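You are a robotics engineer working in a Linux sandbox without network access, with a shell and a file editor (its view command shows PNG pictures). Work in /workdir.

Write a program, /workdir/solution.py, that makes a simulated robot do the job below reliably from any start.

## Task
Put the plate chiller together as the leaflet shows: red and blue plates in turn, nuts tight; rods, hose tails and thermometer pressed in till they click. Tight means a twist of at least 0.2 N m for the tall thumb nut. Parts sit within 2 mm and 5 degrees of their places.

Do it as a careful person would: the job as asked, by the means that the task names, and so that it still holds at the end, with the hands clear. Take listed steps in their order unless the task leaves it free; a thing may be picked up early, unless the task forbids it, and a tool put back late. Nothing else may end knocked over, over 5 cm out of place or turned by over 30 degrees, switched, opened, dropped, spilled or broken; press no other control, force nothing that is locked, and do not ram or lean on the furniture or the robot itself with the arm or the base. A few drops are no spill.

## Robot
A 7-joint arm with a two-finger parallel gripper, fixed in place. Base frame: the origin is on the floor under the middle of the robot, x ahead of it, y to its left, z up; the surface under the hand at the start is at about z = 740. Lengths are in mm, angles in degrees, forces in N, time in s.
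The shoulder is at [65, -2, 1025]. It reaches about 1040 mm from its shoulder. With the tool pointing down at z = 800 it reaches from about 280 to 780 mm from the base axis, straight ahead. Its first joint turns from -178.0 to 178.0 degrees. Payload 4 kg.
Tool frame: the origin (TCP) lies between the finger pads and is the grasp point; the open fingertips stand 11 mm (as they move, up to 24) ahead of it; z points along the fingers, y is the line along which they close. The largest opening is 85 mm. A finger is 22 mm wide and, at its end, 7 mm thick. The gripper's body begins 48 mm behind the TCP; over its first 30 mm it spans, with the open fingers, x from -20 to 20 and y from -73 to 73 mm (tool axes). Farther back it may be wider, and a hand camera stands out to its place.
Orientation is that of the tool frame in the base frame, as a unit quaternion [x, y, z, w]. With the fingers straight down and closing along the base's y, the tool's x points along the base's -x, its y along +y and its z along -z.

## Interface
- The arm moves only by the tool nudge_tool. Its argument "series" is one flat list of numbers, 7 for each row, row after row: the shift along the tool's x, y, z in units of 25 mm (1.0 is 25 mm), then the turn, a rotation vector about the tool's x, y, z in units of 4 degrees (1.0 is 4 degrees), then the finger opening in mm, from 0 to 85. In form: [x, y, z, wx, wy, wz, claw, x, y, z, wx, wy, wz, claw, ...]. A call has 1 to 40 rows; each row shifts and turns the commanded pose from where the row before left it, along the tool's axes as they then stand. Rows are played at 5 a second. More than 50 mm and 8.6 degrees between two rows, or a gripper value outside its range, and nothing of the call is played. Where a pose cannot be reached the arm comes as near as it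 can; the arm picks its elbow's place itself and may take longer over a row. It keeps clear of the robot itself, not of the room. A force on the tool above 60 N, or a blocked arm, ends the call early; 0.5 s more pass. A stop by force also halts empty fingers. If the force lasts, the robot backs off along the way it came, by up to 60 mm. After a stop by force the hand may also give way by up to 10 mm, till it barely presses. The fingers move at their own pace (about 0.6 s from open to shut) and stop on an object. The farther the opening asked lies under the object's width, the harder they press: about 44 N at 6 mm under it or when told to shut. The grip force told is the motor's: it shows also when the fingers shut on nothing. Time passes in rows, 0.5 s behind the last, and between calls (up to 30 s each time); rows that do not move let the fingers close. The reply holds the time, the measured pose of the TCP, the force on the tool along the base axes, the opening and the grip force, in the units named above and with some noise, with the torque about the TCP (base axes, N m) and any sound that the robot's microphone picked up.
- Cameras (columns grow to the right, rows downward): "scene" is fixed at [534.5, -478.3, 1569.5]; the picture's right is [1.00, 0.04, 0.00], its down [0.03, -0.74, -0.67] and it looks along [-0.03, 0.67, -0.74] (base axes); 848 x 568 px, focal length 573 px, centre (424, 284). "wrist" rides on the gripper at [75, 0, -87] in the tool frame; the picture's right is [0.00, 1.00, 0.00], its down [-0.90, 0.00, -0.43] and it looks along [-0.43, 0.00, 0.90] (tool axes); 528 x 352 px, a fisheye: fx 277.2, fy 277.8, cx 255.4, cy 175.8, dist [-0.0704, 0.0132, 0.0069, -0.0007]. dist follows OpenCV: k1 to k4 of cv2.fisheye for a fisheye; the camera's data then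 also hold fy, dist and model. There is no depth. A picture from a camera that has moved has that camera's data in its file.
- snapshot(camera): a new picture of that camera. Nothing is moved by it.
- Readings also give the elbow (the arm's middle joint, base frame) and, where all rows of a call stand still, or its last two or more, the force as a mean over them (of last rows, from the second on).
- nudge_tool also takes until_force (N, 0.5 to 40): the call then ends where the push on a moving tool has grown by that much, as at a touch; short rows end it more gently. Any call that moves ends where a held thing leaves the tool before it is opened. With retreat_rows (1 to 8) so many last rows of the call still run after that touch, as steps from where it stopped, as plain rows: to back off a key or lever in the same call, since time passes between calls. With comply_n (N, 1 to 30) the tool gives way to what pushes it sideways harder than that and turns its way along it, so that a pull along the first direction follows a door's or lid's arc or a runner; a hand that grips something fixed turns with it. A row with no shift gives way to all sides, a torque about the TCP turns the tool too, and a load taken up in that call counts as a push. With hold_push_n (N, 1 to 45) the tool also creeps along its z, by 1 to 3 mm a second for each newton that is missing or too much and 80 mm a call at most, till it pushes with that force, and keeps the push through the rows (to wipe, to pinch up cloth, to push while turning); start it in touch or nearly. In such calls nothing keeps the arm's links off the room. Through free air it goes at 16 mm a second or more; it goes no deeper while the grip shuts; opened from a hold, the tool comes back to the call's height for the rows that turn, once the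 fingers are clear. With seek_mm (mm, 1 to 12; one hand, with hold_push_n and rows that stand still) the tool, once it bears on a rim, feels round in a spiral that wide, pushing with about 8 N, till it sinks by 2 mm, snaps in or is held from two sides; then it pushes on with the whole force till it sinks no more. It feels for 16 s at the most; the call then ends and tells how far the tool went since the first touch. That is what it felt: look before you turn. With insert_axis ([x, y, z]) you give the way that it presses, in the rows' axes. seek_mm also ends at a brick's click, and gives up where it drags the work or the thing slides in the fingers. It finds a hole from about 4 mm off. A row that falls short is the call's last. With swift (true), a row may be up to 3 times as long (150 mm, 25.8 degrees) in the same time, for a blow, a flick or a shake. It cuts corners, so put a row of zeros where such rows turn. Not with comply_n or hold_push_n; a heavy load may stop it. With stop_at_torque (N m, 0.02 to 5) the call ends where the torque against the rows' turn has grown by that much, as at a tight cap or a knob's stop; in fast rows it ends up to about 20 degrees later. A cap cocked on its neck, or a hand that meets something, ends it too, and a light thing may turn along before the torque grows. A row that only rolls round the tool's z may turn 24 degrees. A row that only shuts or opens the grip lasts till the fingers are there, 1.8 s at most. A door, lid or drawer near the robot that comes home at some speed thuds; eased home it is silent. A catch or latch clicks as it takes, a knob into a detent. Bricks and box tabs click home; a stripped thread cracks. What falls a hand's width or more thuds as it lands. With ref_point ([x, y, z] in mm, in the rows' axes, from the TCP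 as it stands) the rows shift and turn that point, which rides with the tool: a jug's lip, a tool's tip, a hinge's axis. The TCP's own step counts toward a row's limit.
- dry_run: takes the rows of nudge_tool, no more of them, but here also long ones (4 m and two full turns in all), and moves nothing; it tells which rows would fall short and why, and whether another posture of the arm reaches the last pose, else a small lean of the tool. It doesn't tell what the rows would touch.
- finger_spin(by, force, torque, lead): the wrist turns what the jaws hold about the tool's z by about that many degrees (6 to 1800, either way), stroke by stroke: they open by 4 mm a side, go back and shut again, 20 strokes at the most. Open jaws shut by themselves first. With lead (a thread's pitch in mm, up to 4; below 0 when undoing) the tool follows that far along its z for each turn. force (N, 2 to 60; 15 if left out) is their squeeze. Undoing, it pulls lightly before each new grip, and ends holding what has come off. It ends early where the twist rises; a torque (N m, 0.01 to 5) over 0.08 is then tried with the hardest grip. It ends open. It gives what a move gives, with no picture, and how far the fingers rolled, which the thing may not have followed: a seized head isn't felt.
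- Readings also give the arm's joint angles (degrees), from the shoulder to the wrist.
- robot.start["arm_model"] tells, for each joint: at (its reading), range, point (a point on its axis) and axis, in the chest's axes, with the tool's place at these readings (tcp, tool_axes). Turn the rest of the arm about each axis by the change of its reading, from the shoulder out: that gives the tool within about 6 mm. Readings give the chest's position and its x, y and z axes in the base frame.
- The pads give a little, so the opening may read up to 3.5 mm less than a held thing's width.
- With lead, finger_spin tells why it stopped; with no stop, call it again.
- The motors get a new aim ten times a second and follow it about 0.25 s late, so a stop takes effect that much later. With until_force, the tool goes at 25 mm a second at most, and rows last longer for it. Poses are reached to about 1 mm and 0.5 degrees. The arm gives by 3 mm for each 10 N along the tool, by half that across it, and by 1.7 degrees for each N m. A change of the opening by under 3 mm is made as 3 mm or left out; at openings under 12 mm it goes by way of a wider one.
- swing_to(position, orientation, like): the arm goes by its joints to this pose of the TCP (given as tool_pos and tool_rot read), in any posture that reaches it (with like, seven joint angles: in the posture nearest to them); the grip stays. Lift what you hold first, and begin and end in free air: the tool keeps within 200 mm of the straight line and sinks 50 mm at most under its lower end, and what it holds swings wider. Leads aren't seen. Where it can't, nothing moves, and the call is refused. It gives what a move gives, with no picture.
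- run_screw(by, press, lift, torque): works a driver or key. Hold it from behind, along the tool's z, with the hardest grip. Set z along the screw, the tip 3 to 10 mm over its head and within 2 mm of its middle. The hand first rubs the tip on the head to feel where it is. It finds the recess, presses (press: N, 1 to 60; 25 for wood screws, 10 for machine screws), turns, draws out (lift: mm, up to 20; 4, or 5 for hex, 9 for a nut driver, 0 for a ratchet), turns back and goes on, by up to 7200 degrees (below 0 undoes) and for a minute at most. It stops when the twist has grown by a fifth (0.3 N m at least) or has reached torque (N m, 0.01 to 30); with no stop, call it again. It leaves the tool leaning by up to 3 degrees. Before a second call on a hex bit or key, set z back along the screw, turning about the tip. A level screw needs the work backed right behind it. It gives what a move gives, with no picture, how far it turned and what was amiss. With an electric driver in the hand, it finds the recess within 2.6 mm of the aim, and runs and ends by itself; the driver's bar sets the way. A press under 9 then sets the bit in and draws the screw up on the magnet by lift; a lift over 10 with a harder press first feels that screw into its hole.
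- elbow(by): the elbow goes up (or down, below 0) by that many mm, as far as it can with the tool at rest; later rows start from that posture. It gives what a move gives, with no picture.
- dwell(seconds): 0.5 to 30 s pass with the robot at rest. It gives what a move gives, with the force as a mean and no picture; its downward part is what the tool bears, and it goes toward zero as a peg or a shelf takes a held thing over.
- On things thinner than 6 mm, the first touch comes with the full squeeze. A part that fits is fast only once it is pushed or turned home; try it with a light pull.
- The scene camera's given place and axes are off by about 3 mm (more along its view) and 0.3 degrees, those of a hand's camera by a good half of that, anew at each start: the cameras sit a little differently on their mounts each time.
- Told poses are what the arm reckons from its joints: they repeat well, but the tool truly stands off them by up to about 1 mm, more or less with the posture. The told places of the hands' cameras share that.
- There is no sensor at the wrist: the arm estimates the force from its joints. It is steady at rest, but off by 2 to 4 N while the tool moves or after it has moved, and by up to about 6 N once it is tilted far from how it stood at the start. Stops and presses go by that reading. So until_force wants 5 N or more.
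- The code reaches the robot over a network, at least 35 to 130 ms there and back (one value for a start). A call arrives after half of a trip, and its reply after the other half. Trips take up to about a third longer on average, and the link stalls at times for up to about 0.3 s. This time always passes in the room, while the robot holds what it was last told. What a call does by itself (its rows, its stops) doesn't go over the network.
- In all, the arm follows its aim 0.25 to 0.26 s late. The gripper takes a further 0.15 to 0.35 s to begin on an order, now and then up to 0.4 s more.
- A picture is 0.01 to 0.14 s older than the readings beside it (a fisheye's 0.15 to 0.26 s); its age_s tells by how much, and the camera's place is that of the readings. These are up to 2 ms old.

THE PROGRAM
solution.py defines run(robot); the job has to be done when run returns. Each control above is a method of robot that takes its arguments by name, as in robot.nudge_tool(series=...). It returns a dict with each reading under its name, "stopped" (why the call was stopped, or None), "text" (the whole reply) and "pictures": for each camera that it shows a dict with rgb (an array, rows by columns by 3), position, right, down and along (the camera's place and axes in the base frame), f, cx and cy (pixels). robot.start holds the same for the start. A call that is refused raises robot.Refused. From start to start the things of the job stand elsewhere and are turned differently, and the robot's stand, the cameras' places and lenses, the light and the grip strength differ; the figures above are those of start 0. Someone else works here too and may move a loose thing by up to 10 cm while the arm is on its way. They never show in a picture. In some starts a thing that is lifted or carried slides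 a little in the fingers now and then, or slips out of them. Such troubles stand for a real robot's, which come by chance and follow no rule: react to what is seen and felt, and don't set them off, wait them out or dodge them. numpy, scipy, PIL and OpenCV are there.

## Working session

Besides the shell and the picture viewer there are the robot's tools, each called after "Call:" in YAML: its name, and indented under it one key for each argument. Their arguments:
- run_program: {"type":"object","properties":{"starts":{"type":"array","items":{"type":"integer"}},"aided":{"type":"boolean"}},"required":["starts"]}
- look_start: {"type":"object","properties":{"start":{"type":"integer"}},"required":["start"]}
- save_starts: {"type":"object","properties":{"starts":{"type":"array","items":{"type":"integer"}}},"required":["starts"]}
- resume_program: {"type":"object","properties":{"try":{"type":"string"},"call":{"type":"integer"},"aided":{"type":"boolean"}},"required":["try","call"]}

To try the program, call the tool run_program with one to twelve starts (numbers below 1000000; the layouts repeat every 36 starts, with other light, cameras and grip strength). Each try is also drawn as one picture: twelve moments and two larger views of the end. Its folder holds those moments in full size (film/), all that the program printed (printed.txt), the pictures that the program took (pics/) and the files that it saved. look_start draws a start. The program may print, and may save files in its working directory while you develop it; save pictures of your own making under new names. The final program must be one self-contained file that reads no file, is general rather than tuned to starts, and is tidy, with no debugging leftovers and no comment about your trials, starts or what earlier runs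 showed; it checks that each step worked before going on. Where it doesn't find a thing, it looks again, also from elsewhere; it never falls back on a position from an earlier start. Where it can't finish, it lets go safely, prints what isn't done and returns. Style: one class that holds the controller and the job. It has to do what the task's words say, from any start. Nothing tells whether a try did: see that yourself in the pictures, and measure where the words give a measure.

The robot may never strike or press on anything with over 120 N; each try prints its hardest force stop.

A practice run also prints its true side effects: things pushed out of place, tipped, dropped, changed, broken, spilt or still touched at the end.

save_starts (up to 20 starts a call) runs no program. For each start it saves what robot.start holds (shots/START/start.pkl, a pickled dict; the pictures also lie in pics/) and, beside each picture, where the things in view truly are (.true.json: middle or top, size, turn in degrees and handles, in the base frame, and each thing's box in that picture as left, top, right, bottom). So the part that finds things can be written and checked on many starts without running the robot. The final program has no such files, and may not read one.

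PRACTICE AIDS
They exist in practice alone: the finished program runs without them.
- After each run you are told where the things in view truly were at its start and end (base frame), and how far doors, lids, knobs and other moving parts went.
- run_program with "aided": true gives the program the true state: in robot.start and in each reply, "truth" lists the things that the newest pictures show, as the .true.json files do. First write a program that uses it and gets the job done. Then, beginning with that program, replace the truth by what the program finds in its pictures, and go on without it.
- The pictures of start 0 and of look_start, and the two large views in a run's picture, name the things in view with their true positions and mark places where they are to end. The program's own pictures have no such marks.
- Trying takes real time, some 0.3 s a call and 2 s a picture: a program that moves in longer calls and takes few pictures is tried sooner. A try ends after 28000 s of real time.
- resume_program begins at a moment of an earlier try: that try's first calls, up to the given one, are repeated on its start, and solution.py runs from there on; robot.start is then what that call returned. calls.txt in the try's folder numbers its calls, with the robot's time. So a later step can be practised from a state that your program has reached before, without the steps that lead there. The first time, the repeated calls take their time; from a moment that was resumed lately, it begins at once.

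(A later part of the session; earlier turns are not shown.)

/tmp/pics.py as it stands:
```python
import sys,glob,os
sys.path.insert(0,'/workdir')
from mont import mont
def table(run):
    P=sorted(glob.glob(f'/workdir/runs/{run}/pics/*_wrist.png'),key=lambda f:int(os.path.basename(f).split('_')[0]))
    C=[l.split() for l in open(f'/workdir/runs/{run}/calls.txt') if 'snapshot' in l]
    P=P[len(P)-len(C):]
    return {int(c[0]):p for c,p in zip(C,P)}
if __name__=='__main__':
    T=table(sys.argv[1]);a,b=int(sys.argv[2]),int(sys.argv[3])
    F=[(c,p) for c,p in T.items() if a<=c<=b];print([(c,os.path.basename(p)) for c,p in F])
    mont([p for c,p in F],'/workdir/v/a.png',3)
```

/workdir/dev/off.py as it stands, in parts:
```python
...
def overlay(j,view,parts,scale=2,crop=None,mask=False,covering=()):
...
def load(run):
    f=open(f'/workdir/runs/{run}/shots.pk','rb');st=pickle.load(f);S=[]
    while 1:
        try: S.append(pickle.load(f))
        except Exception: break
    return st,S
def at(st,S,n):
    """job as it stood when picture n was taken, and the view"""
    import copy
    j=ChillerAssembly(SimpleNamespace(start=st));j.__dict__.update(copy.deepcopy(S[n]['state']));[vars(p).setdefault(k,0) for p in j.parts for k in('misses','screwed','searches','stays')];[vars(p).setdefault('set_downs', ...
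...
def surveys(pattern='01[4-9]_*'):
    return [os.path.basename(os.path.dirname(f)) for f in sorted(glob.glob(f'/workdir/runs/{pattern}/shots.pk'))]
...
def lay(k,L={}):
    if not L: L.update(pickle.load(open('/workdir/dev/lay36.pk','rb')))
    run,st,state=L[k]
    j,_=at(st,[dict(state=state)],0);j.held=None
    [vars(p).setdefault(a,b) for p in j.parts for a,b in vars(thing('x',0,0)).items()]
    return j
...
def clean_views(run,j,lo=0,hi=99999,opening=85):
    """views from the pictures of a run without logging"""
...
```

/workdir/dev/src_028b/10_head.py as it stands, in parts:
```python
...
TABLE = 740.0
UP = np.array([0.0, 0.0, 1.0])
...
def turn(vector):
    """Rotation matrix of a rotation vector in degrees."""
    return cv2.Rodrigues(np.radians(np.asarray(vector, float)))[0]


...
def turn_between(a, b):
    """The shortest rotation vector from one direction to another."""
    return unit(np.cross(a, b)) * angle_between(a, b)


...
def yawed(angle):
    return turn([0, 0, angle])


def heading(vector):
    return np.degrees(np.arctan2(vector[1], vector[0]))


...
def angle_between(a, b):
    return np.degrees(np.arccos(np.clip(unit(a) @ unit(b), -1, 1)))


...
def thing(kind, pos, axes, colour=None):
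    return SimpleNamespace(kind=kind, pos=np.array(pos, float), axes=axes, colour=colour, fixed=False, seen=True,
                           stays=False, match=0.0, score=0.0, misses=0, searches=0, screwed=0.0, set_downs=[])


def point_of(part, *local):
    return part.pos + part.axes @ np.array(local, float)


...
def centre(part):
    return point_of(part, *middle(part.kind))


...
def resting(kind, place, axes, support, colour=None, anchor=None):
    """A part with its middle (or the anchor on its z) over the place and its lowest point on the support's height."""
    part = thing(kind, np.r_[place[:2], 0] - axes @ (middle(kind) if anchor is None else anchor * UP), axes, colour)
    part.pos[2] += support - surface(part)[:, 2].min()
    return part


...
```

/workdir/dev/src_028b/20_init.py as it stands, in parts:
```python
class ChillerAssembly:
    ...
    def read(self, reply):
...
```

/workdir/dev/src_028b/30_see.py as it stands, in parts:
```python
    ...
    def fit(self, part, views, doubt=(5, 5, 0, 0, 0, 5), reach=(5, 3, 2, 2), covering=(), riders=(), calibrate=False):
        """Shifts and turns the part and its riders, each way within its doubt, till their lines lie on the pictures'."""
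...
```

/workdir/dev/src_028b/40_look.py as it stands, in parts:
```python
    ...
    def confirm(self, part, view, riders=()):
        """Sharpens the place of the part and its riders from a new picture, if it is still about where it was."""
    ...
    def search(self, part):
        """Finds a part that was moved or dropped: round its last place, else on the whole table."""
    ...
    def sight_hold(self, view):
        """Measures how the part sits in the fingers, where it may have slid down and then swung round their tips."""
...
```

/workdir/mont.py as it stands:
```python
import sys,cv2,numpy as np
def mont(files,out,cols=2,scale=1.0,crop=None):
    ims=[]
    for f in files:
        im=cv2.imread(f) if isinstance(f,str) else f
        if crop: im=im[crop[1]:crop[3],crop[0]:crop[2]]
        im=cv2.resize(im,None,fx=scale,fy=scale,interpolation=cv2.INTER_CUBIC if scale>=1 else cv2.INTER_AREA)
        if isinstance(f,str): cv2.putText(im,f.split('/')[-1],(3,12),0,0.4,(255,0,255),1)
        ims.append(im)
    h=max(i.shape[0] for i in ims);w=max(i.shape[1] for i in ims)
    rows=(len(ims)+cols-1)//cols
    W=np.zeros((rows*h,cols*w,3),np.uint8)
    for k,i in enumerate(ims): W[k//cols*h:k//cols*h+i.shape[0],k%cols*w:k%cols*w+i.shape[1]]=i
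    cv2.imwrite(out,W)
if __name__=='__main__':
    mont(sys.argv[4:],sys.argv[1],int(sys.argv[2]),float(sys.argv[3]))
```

View /workdir/v/a.png

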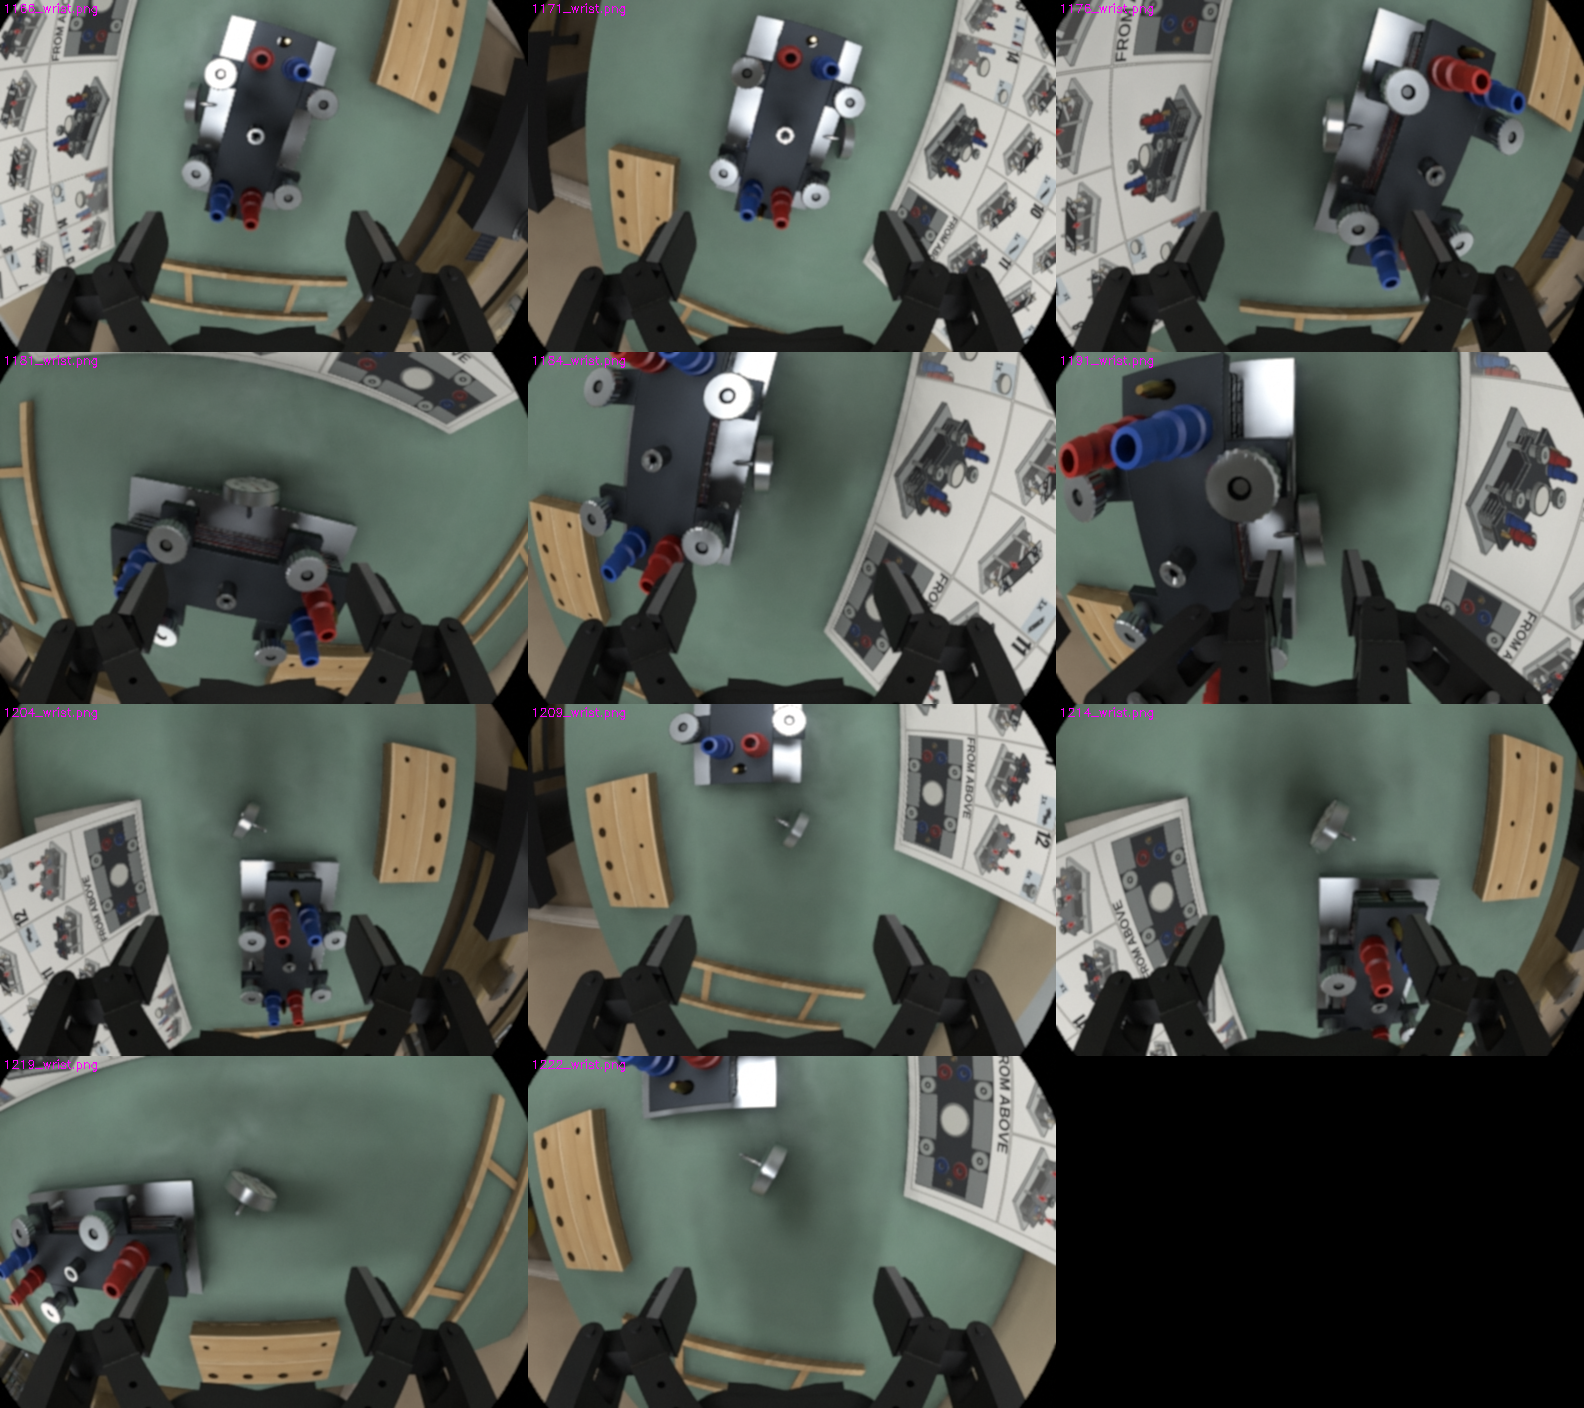

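```bash
cd /workdir; python3 /tmp/pics.py 026_start149 1030 1100; sed -n 1040,1100p runs/026_start149/calls.txt | tr '\n' ';' | sed 's/ s nudge_tool//g'
```

```text
[(1032, '1094_wrist.png'), (1038, '1100_wrist.png'), (1052, '1115_wrist.png'), (1059, '1122_wrist.png'), (1076, '1139_wrist.png'), (1083, '1146_wrist.png')]
1040 1560.8;1041 1562.2;1042 1563.1;1043 1569.3;1044 1571.7;1045 1572.5;1046 1574.0;1047 1575.2;1048 1576.3;1049 1582.5;1050 1584.0;1051 1585.1 s dwell;1052 1585.1 s snapshot;1053 1586.2;1054 1587.9;1055 1589.3;1056 1590.2;1057 1592.9;1058 1593.9 s dwell;1059 1594.0 s snapshot;1060 1595.2;1061 1596.0;1062 1598.0;1063 1599.5;1064 1600.3;1065 1601.8;1066 1603.0;1067 1603.8;1068 1605.1;1069 1605.8;1070 1607.6;1071 1611.6;1072 1612.5;1073 1617.5;1074 1619.1;1075 1620.1 s dwell;1076 1620.2 s snapshot;1077 1621.0;1078 1622.4;1079 1624.4;1080 1625.4;1081 1628.5;1082 1629.5 s dwell;1083 1629.5 s snapshot;1084 1631.8;1085 1632.6;1086 1634.7;1087 1636.1;1088 1636.8;1089 1638.6;1090 1639.5;1091 1640.3;1092 1642.0;1093 1642.8;1094 1645.0;1095 1649.1;1096 1650.1;1097 1650.8;1098 1652.2;1099 1652.9;1100 1658.9;
```

View /workdir/v/a.png

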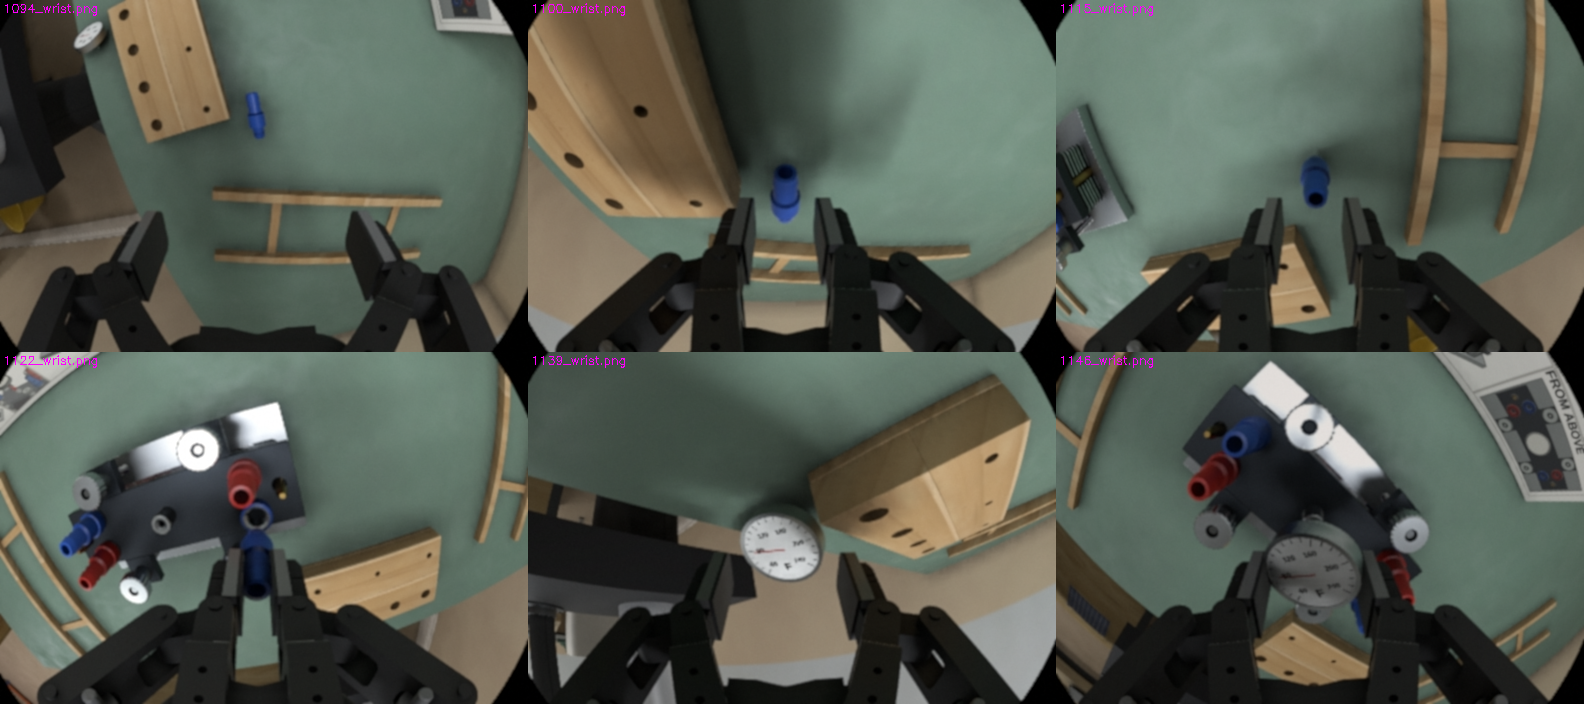

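```bash
cd /workdir/dev; cat > _t5.py <<'E'
from off import *
from copy import copy
j=lay(5);j.mount=np.zeros(6)
j.parts=[p for p in j.parts if p.kind not in('rod','plate','cover','nut','tail')]
p=next(p for p in j.parts if p.kind=='thermometer')
print(p.pos,p.axes[:,2]*100,heading(p.axes[:,2]),angle_between(p.axes[:,2],UP),p.match)
V={v.n:v for v in clean_views('026_start149',j,1139,1146,60)}
v=V[1139]
tool=v.lens@np.array([[0,1,0],[-.9026,0,-.4305],[-.4305,0,.9026]])
print('tool z',tool[:,2]*100,heading(-tool[:,2]),angle_between(-tool[:,2],UP),'y',tool[:,1]*100)
res=[]
for dy in range(-60,61,10):
    t=resting('thermometer',centre(p),yawed(dy)@p.axes,TABLE);j.parts=[q for q in j.parts if q.kind!='thermometer']+[t]
    j.confirm(t,v);res.append(t)
    print(dy,'%.2f'%t.match,centre(t),'%.0f'%heading(t.axes[:,2]),end=' | ')
    u=copy(t);j.parts=[q for q in j.parts if q.kind!='thermometer']+[u]
    j.fit(u,[v],(4,4,4,10,10,10),(5,3,2,2));print('%.2f'%u.match,centre(u),'%.0f %.0f'%(heading(u.axes[:,2]),angle_between(u.axes[:,2],UP)))
ims=[overlay(j,v,[res[k]],3,(centre(res[k]),(420,420))) for k in (2,4,6,8,10)]
mont(ims,'/workdir/v/a.png',3)
E
python3 _t5.py
```

```text
[357.9  31.8 741.5] [ 6.1 67.4 73.6] 84.8015465616966 42.600000124617395 0.45076395738930886
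tool z [-33.1 -59.5 -73.2] 60.940817628733285 42.93773619638632 y [ 75.3 -63.4  17.5]
-60 0.28 [358.8  41.8 752.5] 25 | 0.26 [359.9  41.1 750.1] 25 40
-50 0.28 [358.8  41.8 752.5] 35 | 0.23 [358.8  42.2 750.8] 36 36
-40 0.28 [358.8  41.8 752.5] 45 | 0.25 [359.1  41.5 750.3] 48 39
-30 0.28 [358.8  41.8 752.5] 55 | 0.34 [359.  40. 750.] 72 36
-20 0.32 [354.6  40.4 752.5] 65 | 0.45 [357.1  39.6 750.1] 78 38
-10 0.37 [358.9  43.6 752.5] 76 | 0.52 [359.7  42.4 750.7] 83 40
0 0.30 [362.8  42.5 752.5] 88 | 0.69 [359.6  39.4 750. ] 88 42
10 0.37 [362.9  42.2 752.5] 96 | 0.53 [360.2  40.5 750.4] 94 41
20 0.32 [358.5  38.2 752.5] 105 | 0.38 [357.4  37.3 750.4] 106 38
30 0.35 [359.1  38.6 752.5] 116 | 0.40 [356.9  38.  750.1] 115 39
40 0.29 [362.1  41.2 752.5] 124 | 0.32 [361.1  41.1 752.3] 120 40
50 0.28 [358.8  41.8 752.5] 135 | 0.28 [358.   40.3 751.9] 132 41
60 0.28 [358.8  41.8 752.5] 145 | 0.23 [358.8  40.8 751.9] 147 42
```

View /workdir/v/a.png

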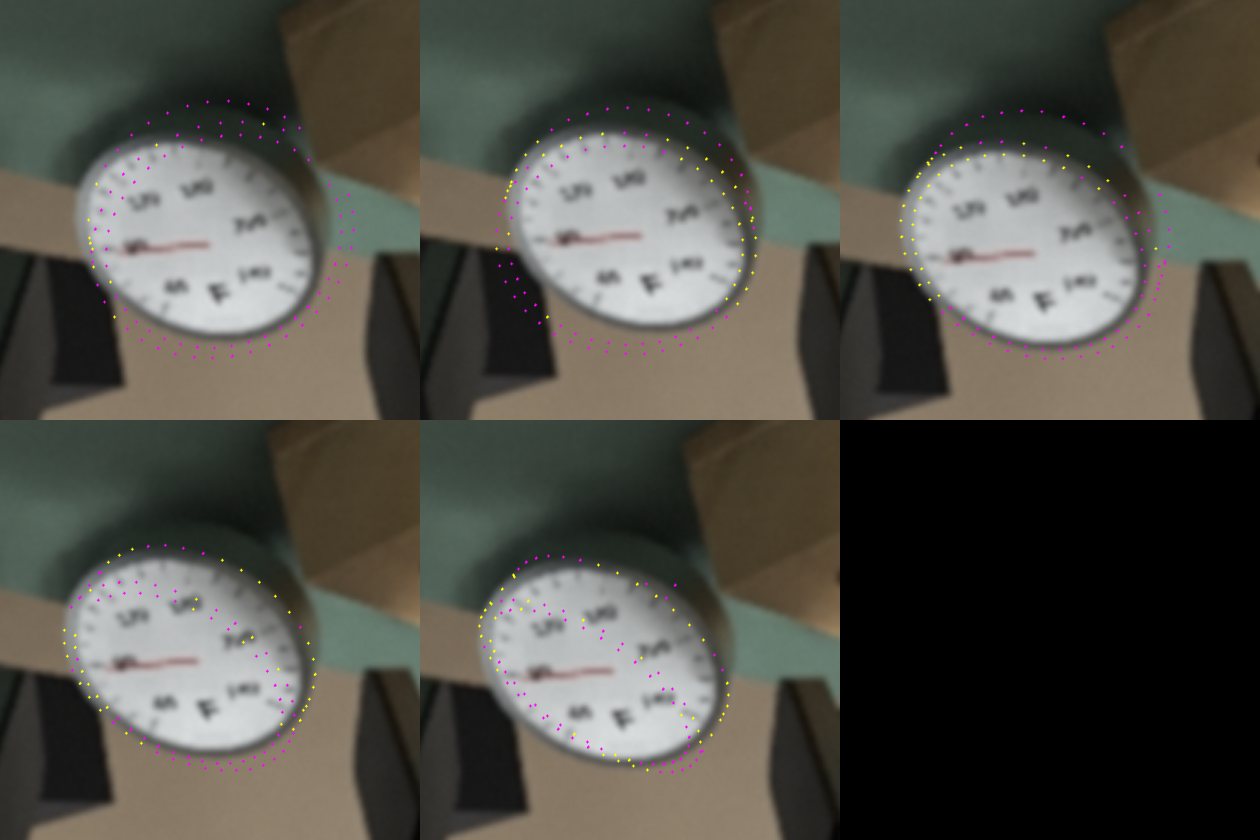

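```bash
cd /workdir/dev; cat devwrap.py | head -80; ls /workdir/runs/*/shots.pk | wc -l
```

```text
"""development wrapper: logs calls and keeps pictures"""
import sys,pickle,time,traceback
from copy import deepcopy
from chiller import *
np.set_printoptions(precision=1,suppress=True,linewidth=250)
def pose(p): return '%s %s y%.1f t%.1f m%.2f'%(name_of(p.kind,p.colour),p.pos,heading(p.axes[:,0]),angle_between(p.axes[:,2],UP),p.match)
class Dev(ChillerAssembly):
    def __init__(s,robot):
        s.L=open('log.txt','w',buffering=1);s.S=open('shots.pk','wb');s.n=0;s.depth=0;s.t0=time.process_time();s.w0=time.time();s.pending=None
        pickle.dump({k:v for k,v in robot.start.items()},s.S)
        super().__init__(robot)
    def log(s,*a): print('%6.1f'%s.reply['clock'],' '*s.depth,*a,file=s.L)
    def state(s): return deepcopy({k:v for k,v in s.__dict__.items() if k in('parts','first_print','base','block','cover','held','held_at','held_axes','first_hold','seat','mount','table_outline','table_axis','table_colour','table_sector','aim','aim_axes','claw','pos','axes','opening','joints')})
    def read(s,r):
        super().read(r)
        x=[l[:110] for l in r.get('text','').split('\n') if l.startswith(('heard','stopped','the tool went')) or 'short' in l]
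        x=[l.split(';')[0].replace('the force on the tool changed by as much as was asked','touch') for l in x]
        if x: s.log('   >',s.pos,'F',r['ft_force'],'g',s.opening,x)
    tw=''
    def fit(s,part,*a,**k):
        s.lastfit=part;return super().fit(part,*a,**k)
    def roll(s,a,**k):
        r=super().roll(a,**k);s.tw+=' %s%.2f'%('' if a==24 else '(%.0f)'%a,s.reply['moment'][2])+('/%.1f'%s.opening if a==24 else '');return r
    def jaws(s,o):
        super().jaws(o)
        if o==0 and not s.tw: s.log('shut %.1f'%s.opening)
        if o==34 and s.tw: s.log('twist',s.tw,'| %.2f'%s.reply['moment'][2],s.pos,'j',np.round(s.joints[[2,6]]));s.tw=''
    def develop(s,pic,pos,axes,opening):
        v=super().develop(pic,pos,axes,opening);v.n=s.n
        ok,buf=cv2.imencode('.png',pic['rgb'])
        pickle.dump(dict(pic,rgb=buf,n=s.n,state=s.state(),clock=s.reply['clock']),s.S);s.S.flush();s.n+=1
        return v
def wrapm(name,after=None,before=None):
    f=getattr(ChillerAssembly,name,None)
    if f is None: return
    def g(s,*a,**k):
        if before: s.log(name,before(s,*a,**k))
        s.depth+=1
        try: r=f(s,*a,**k)
        except RuntimeError as e:
            if not getattr(e,'logged',0): s.log('!!',name,e,s.pos,s.joints);e.logged=1
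            raise
        except Exception as e:
            if not getattr(e,'logged',0): s.log('!! BUG',traceback.format_exc());print('BUG',name,repr(e));e.logged=1
            raise
        finally: s.depth-=1
        if after: s.log(name+':',after(s,r,*a,**k))
        return r
    setattr(Dev,name,g)
wrapm('survey',lambda s,r:'mount %s cpu %.0f\n'%(s.mount.round(2).tolist(),time.process_time()-s.t0)+'\n'.join('      '+pose(p) for p in s.parts))
wrapm('install',lambda s,r,*a:'done cpu %.0f wall %.0f'%(time.process_time()-s.t0,time.time()-s.w0),lambda s,k,c,*a:(k,c))
wrapm('travel',lambda s,r,p,*a,**k:'%s e%s j%s'%(s.pos,s.pos-p,np.round(s.joints[[2,4,6]])))
wrapm('swing',lambda s,r,*a,**k:'%s'%s.joints)
wrapm('feel',lambda s,r,p,*a,**k:'short %.1f at %s e%s %s'%(r,s.pos,s.pos-p,a))
wrapm('press',lambda s,r,f,*a,**k:'%s %s F%s clicked %s'%(f,s.pos,s.reply['ft_force'],s.clicked))
wrapm('confirm',lambda s,r,p,v,*a:'#%d %s %s'%(v.n,r,pose(p)))
wrapm('search',lambda s,r,p:'#%d %s'%(s.n-1,pose(p)),lambda s,p:pose(p))
wrapm('take',lambda s,r,p,g:'open %.1f F%.0f at %s'%(s.opening,s.reply['gripper_force'],s.held_at),lambda s,p,g:'%s lean %.0f open %.0f cost %.1f'%(pose(p),angle_between(g.axes[:,2],-UP),g.opening,g.cost))
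wrapm('sight_hold',lambda s,r,v:'#%d at %s m%.2f tilt %.1f'%(v.n,s.held_at,s.held.match,angle_between(s.held_axes[:,2],-UP)))
wrapm('check_seat',lambda s,r,p:'%s d%s %s'%(r,s.lastfit.pos-p.pos,pose(s.lastfit)))
wrapm('sight_cover',lambda s,r:'%s | %s'%(pose(s.base),pose(s.cover)))
wrapm('feel_hold',lambda s,r,p:'at %s'%s.held_at)
wrapm('press_home',lambda s,r,p:'clicked %s'%s.clicked)
wrapm('plan_turn',lambda s,r,p,*a,**k:'None '+pose(p) if r is None else 'to %s lean %.0f width %.0f cpu %.0f'%(r[1],angle_between(r[2][:,2],-UP),r[0].width,time.process_time()-s.t0))
wrapm('slide',lambda s,r,p,*a:pose(p),lambda s,p,w,l:'%s by %.0f'%(pose(p),l))
wrapm('tighten',lambda s,r,n,*a:'%s %.0f %s j%s'%(r,n.screwed,n.pos,np.round(s.joints[[2,6]])))
wrapm('find_chiller',lambda s,r,*a:pose(r))
wrapm('line_up',lambda s,r,h,p,e:'miss %s'%(point_of(h,*p)-s.held.pos))
wrapm('turn_over',lambda s,r:'%s'%s.pos);wrapm('put_aside',lambda s,r:'%s'%s.pos)
for n in ('set_down','move','fetch','push_in','stack_plate','lay_cover','set_nut','sight_chiller','look_at','send','run_down','let_go','fit_nuts','fit_tails'): wrapm(n)
def guard(j,f):
    try: f()
    except Exception: traceback.print_exc(file=j.L);traceback.print_exc(limit=-2,file=sys.stdout)
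    j.log('END cpu %.0f'%(time.process_time()-j.t0));pickle.dump(dict(n=-1,state=j.state()),j.S);j.S.close();j.L.close()
wrapm('find_anywhere',lambda s,r,p,v,*w:'%s views %s cpu %.0f'%(' | '.join(pose(x)+' s%.2f'%x.score for x in r[:2]),[x.n for x in v],time.process_time()-s.t0))
class Drop(Dev):
    """lets parts fall on purpose, to practise finding them again"""
    P={'rod':.2,'plate':.04,'cover':.2,'nut':.35,'tail':.12,'thermometer':.35}
    armed=False;rng=None;dropped=()
    def travel(s,*a,**k):
148
```

```bash
cd /workdir/dev; cat > _t6.py <<'E'
# collect pictures of the thermometer: close looks before a grip, and held over the chiller
from off import *
import re
out=[]
for run in surveys('0[12]*_*'):
    try: L=open(f'/workdir/runs/{run}/log.txt').read().split('\n')
    except Exception: continue
    want=[];cur=None
    for l in L:
        m=re.search(r' take (thermometer)? ?',l)
        if m: cur=m.group(1)
        m=re.search(r'confirm: #(\d+) (\w+) thermometer.* m([\d.]+)',l)
        if m: want.append(('confirm',int(m.group(1)),l))
        m=re.search(r'sight_hold: #(\d+)',l)
        if m and cur: want.append(('hold',int(m.group(1)),l))
    if not want: continue
    st,S=load(run)
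    for k,n,l in want:
        if n<len(S) and 'rgb' in S[n]: out.append((run,k,l,st,S[n]))
pickle.dump(out,open('/tmp/thermo.pk','wb'));print(len(out),sum(o[1]=='hold' for o in out))
E
time python3 _t6.py
```

```text
194 50
real	0m5.830s
user	0m2.470s
sys	0m2.154s
```

```bash
cd /workdir/dev; cat > _t7.py <<'E'
from off import *
from copy import copy
D=pickle.load(open('/tmp/thermo.pk','rb'))
for run,k,l,st,s in D:
    if k!='hold': continue
    try: j,v=at(st,[s],0)
    except Exception as e: print(run,'err',e);continue
    if j.held is None or j.first_hold is None: continue
    p=j.held;j.sight_hold(v);m0=p.match;a0=p.axes[:,2].copy();p0=p.pos.copy()
    R=[]
    for tilt in (0,-14,14):
        hub=point_of(p,0,0,27);r=turn(tilt*j.axes[:,0])
        t=thing(p.kind,hub+r@(p.pos-hub),r@p.axes);j.fit(t,[v],(2,2,3,6,6,0),(5,3,2,2));R.append(t)
    b=max(R,key=lambda t:t.match)
    print(run,'%.2f'%m0,' '.join('%.2f'%t.match for t in R),'dtilt',turn_between(a0,b.axes[:,2])@j.axes,'dtip',(b.pos-p0)@j.axes)
E
time python3 _t7.py
```

```text
019_start100 0.63 0.65 0.32 0.42 dtilt [ 0.3  0.1 -0.1] dtip [-0.2 -0.2  0.4]
019_start101 0.65 0.68 0.30 0.52 dtilt [ 1.4 -0.1  0. ] dtip [ 0.  -0.7 -0.1]
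019_start103 0.69 0.69 0.37 0.40 dtilt [ 0. -0. -0.] dtip [-0.2 -0.   0.2]
019_start104 0.43 0.46 0.33 0.41 dtilt [ 1.  -0.3 -0.3] dtip [-0.1 -0.5 -0.2]
019_start105 0.72 0.74 0.41 0.45 dtilt [-0.4  0.2  0. ] dtip [ 0.1  0.2 -0. ]
019_start106 0.48 0.57 0.40 0.47 dtilt [ 1.5 -0.5 -0.4] dtip [-0.6 -0.3  0.6]
019_start107 0.76 0.76 0.44 0.42 dtilt [ 0.1 -0.   0. ] dtip [-0. -0. -0.]
019_start110 0.69 0.70 0.43 0.37 dtilt [-0.9 -0.  -0. ] dtip [ 0.   0.4 -0. ]
019_start111 0.71 0.72 0.38 0.41 dtilt [ 0.3 -0.3 -0. ] dtip [-0.3 -0.1  0.2]
022_start124 0.56 0.56 0.37 0.43 dtilt [-0.1 -0.3  0. ] dtip [-0.2  0.1  0.1]
022_start125 0.59 0.62 0.44 0.47 dtilt [-0.9  0.3  0.2] dtip [-0.   0.4  0.2]
022_start126 0.63 0.63 0.41 0.43 dtilt [ 0.7 -0.4  0.2] dtip [-0.3 -0.4  0. ]
022_start127 0.61 0.62 0.37 0.36 dtilt [-0.1 -0.7 -0. ] dtip [-0.5  0.   0.2]
022_start128 0.71 0.72 0.39 0.44 dtilt [0.4 0.1 0. ] dtip [ 0.1 -0.2 -0.1]
022_start128 0.67 0.68 0.38 0.39 dtilt [0.2 0.4 0. ] dtip [ 0.3 -0.1 -0.2]
022_start128 0.70 0.70 0.38 0.44 dtilt [0.3 0.2 0. ] dtip [ 0.2 -0.1 -0.1]
022_start129 0.71 0.71 0.46 0.42 dtilt [-0.2  0.2  0. ] dtip [ 0.1  0.1 -0. ]
022_start130 0.74 0.74 0.45 0.42 dtilt [-0.4  0.  -0. ] dtip [-0.   0.2  0. ]
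022_start131 0.60 0.61 0.41 0.41 dtilt [ 0.2 -0.5  0.1] dtip [-0.2 -0.2 -0.1]
022_start132 0.48 0.49 0.36 0.37 dtilt [-0.5 -0.   0.1] dtip [-0.   0.2 -0. ]
022_start133 0.56 0.58 0.41 0.43 dtilt [-0.9 -0.4 -0.3] dtip [-0.3  0.4  0.2]
022_start135 0.66 0.68 0.44 0.38 dtilt [-0.1 -0.7 -0. ] dtip [-0.1 -0.2 -0.3]
023_start32 0.47 0.58 0.36 0.45 dtilt [ 2.  -0.8 -0.6] dtip [-0.7 -1.6  0.1]
023_start6 0.79 0.79 0.56 0.53 dtilt [-0.5  0.1 -0.1] dtip [ 0.1  0.2 -0.1]
024_start0 0.72 0.72 0.46 0.44 dtilt [ 0.3 -0.1 -0. ] dtip [-0.1 -0.2  0.1]
024_start12 0.76 0.81 0.63 0.51 dtilt [-1.8  0.4 -0.5] dtip [ 0.3  0.9 -0. ]
024_start26 0.80 0.80 0.50 0.51 dtilt [-0.3 -0.1 -0.1] dtip [-0.   0.1  0. ]
024_start29 0.58 0.60 0.35 0.35 dtilt [ 0.7 -0.2 -0. ] dtip [-0.1 -0.4  0. ]
024_start3 0.69 0.70 0.37 0.33 dtilt [ 0.4  0.5 -0. ] dtip [ 0.6 -0.2 -0.6]
024_start9 0.54 0.56 0.42 0.43 dtilt [ 0.8 -0.2 -0.2] dtip [-0.2 -0.4  0.2]
025_start18 0.79 0.79 0.54 0.53 dtilt [-0.3  0.4 -0.1] dtip [ 0.3  0.2 -0.1]
025_start21 0.65 0.65 0.42 0.43 dtilt [-0.  -0.2 -0. ] dtip [-0.1  0.  -0. ]
025_start26 0.78 0.78 0.51 0.51 dtilt [-0.1  0.1 -0. ] dtip [0.  0.1 0.1]
025_start5 0.75 0.76 0.41 0.38 dtilt [-0.2  0.4  0. ] dtip [ 0.4  0.1 -0.3]
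025_start9 0.54 0.55 0.45 0.42 dtilt [ 0.4 -0.3 -0.1] dtip [-0.3 -0.3  0.2]
real	0m13.209s
user	0m13.126s
sys	0m0.230s
```

```bash
cd /workdir/dev; cat > _t8.py <<'E'
from off import *
from copy import copy
import re
D=pickle.load(open('/tmp/thermo.pk','rb'))
for run,k,l,st,s in D:
    if k!='confirm': continue
    try: j,v=at(st,[s],0)
    except Exception as e: print(run,'err',e);continue
    p=next(q for q in j.parts if q.kind=='thermometer');b4=copy(p)
    ok=j.confirm(p,v);m0=p.match;a0=p.axes[:,2].copy();R=[]
    for yaw in (-36,-27,-18,-9,9,18,27,36):
        hub=point_of(b4,0,0,28);r=yawed(yaw)
        p.pos,p.axes=hub+r@(b4.pos-hub),r@b4.axes
        j.fit(p,[v],(3,3,0,0,0,4),(5,3,2,2));R.append((p.match,angle_between(a0,p.axes[:,2])))
    m,d=max(R)
    if m>m0-.02: print(run,s['n'],ok,'tilt %.0f'%angle_between(b4.axes[:,2],UP),'m0 %.2f turned %.2f by %.0f'%(m0,m,d),'<<<' if m>m0+.03 and d>3 else '')
print(len(D))
E
time python3 _t8.py
```

```text
015_start12 28 True tilt 44 m0 0.39 turned 0.50 by 11 <<<
015_start14 30 True tilt 44 m0 0.45 turned 0.49 by 6 <<<
015_start17 27 True tilt 44 m0 0.57 turned 0.61 by 2 
015_start22 27 True tilt 0 m0 0.71 turned 0.71 by 0 
015_start24 34 True tilt 44 m0 0.59 turned 0.61 by 1 
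015_start24 35 True tilt 44 m0 0.70 turned 0.68 by 2 
015_start7 39 True tilt 44 m0 0.60 turned 0.68 by 3 
015_start8 32 True tilt 0 m0 0.76 turned 0.76 by 0 
018_start51 130 True tilt 43 m0 0.30 turned 0.30 by 6 
018_start51 142 True tilt 43 m0 0.32 turned 0.31 by 5 
018_start51 154 True tilt 43 m0 0.30 turned 0.30 by 5 
018_start59 98 True tilt 43 m0 0.55 turned 0.53 by 5 
018_start59 101 True tilt 43 m0 0.84 turned 0.83 by 5 
018_start78 113 True tilt 43 m0 0.76 turned 0.75 by 5 
018_start93 114 True tilt 0 m0 0.80 turned 0.80 by 0 
019_start104 107 True tilt 43 m0 0.61 turned 0.62 by 2 
019_start106 88 True tilt 43 m0 0.68 turned 0.69 by 1 
019_start107 82 True tilt 0 m0 0.82 turned 0.82 by 0 
019_start110 131 True tilt 180 m0 0.54 turned 0.54 by 0 
019_start110 132 True tilt 180 m0 0.61 turned 0.61 by 0 
019_start111 121 True tilt 1 m0 0.77 turned 0.78 by 1 
022_start124 92 True tilt 43 m0 0.70 turned 0.69 by 2 
022_start125 91 True tilt 43 m0 0.67 turned 0.67 by 3 
022_start128 105 True tilt 0 m0 0.78 turned 0.78 by 0 
022_start129 93 True tilt 1 m0 0.76 turned 0.78 by 0 
022_start130 93 True tilt 1 m0 0.77 turned 0.77 by 0 
022_start132 108 True tilt 43 m0 0.65 turned 0.64 by 2 
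023_start32 20 True tilt 43 m0 0.53 turned 0.58 by 2 
024_start12 22 True tilt 43 m0 0.50 turned 0.54 by 5 <<<
024_start3 19 True tilt 1 m0 0.72 turned 0.74 by 0 
025_start21 30 True tilt 0 m0 0.81 turned 0.81 by 0 
025_start5 28 True tilt 43 m0 0.64 turned 0.64 by 1 
025_start9 22 True tilt 43 m0 0.55 turned 0.53 by 2 
027_start10 25 True tilt 180 m0 0.66 turned 0.66 by 0 
027_start11 10 True tilt 1 m0 0.78 turned 0.78 by 0 
027_start13 10 True tilt 1 m0 0.77 turned 0.77 by 0 
027_start13 84 True tilt 166 m0 0.37 turned 0.38 by 9 
027_start14 16 True tilt 180 m0 0.59 turned 0.59 by 0 
027_start20 10 True tilt 0 m0 0.80 turned 0.81 by 0 
027_start20 16 True tilt 180 m0 0.59 turned 0.59 by 0 
027_start20 23 True tilt 43 m0 0.56 turned 0.55 by 5 
027_start27 16 True tilt 180 m0 0.57 turned 0.57 by 0 
027_start33 10 True tilt 1 m0 0.77 turned 0.78 by 1 
027_start4 11 True tilt 43 m0 0.44 turned 0.52 by 13 <<<
027_start4 17 True tilt 180 m0 0.58 turned 0.58 by 0 
027_start4 18 True tilt 180 m0 0.67 turned 0.67 by 0 
027_start46 56 False tilt 145 m0 0.28 turned 0.31 by 6 
027_start7 13 True tilt 180 m0 0.53 turned 0.53 by 0 
027_start7 14 True tilt 180 m0 0.53 turned 0.53 by 0 
027_start7 15 True tilt 180 m0 0.47 turned 0.47 by 0 
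027_start7 16 True tilt 180 m0 0.56 turned 0.56 by 0 
027_start8 10 True tilt 1 m0 0.79 turned 0.79 by 0 
027_start8 16 True tilt 180 m0 0.52 turned 0.52 by 0 
027_start8 17 True tilt 180 m0 0.65 turned 0.65 by 0 
027_start82 28 True tilt 180 m0 0.60 turned 0.60 by 0 
027_start82 29 True tilt 180 m0 0.58 turned 0.58 by 0 
194
real	0m38.280s
user	0m37.891s
sys	0m0.369s
```

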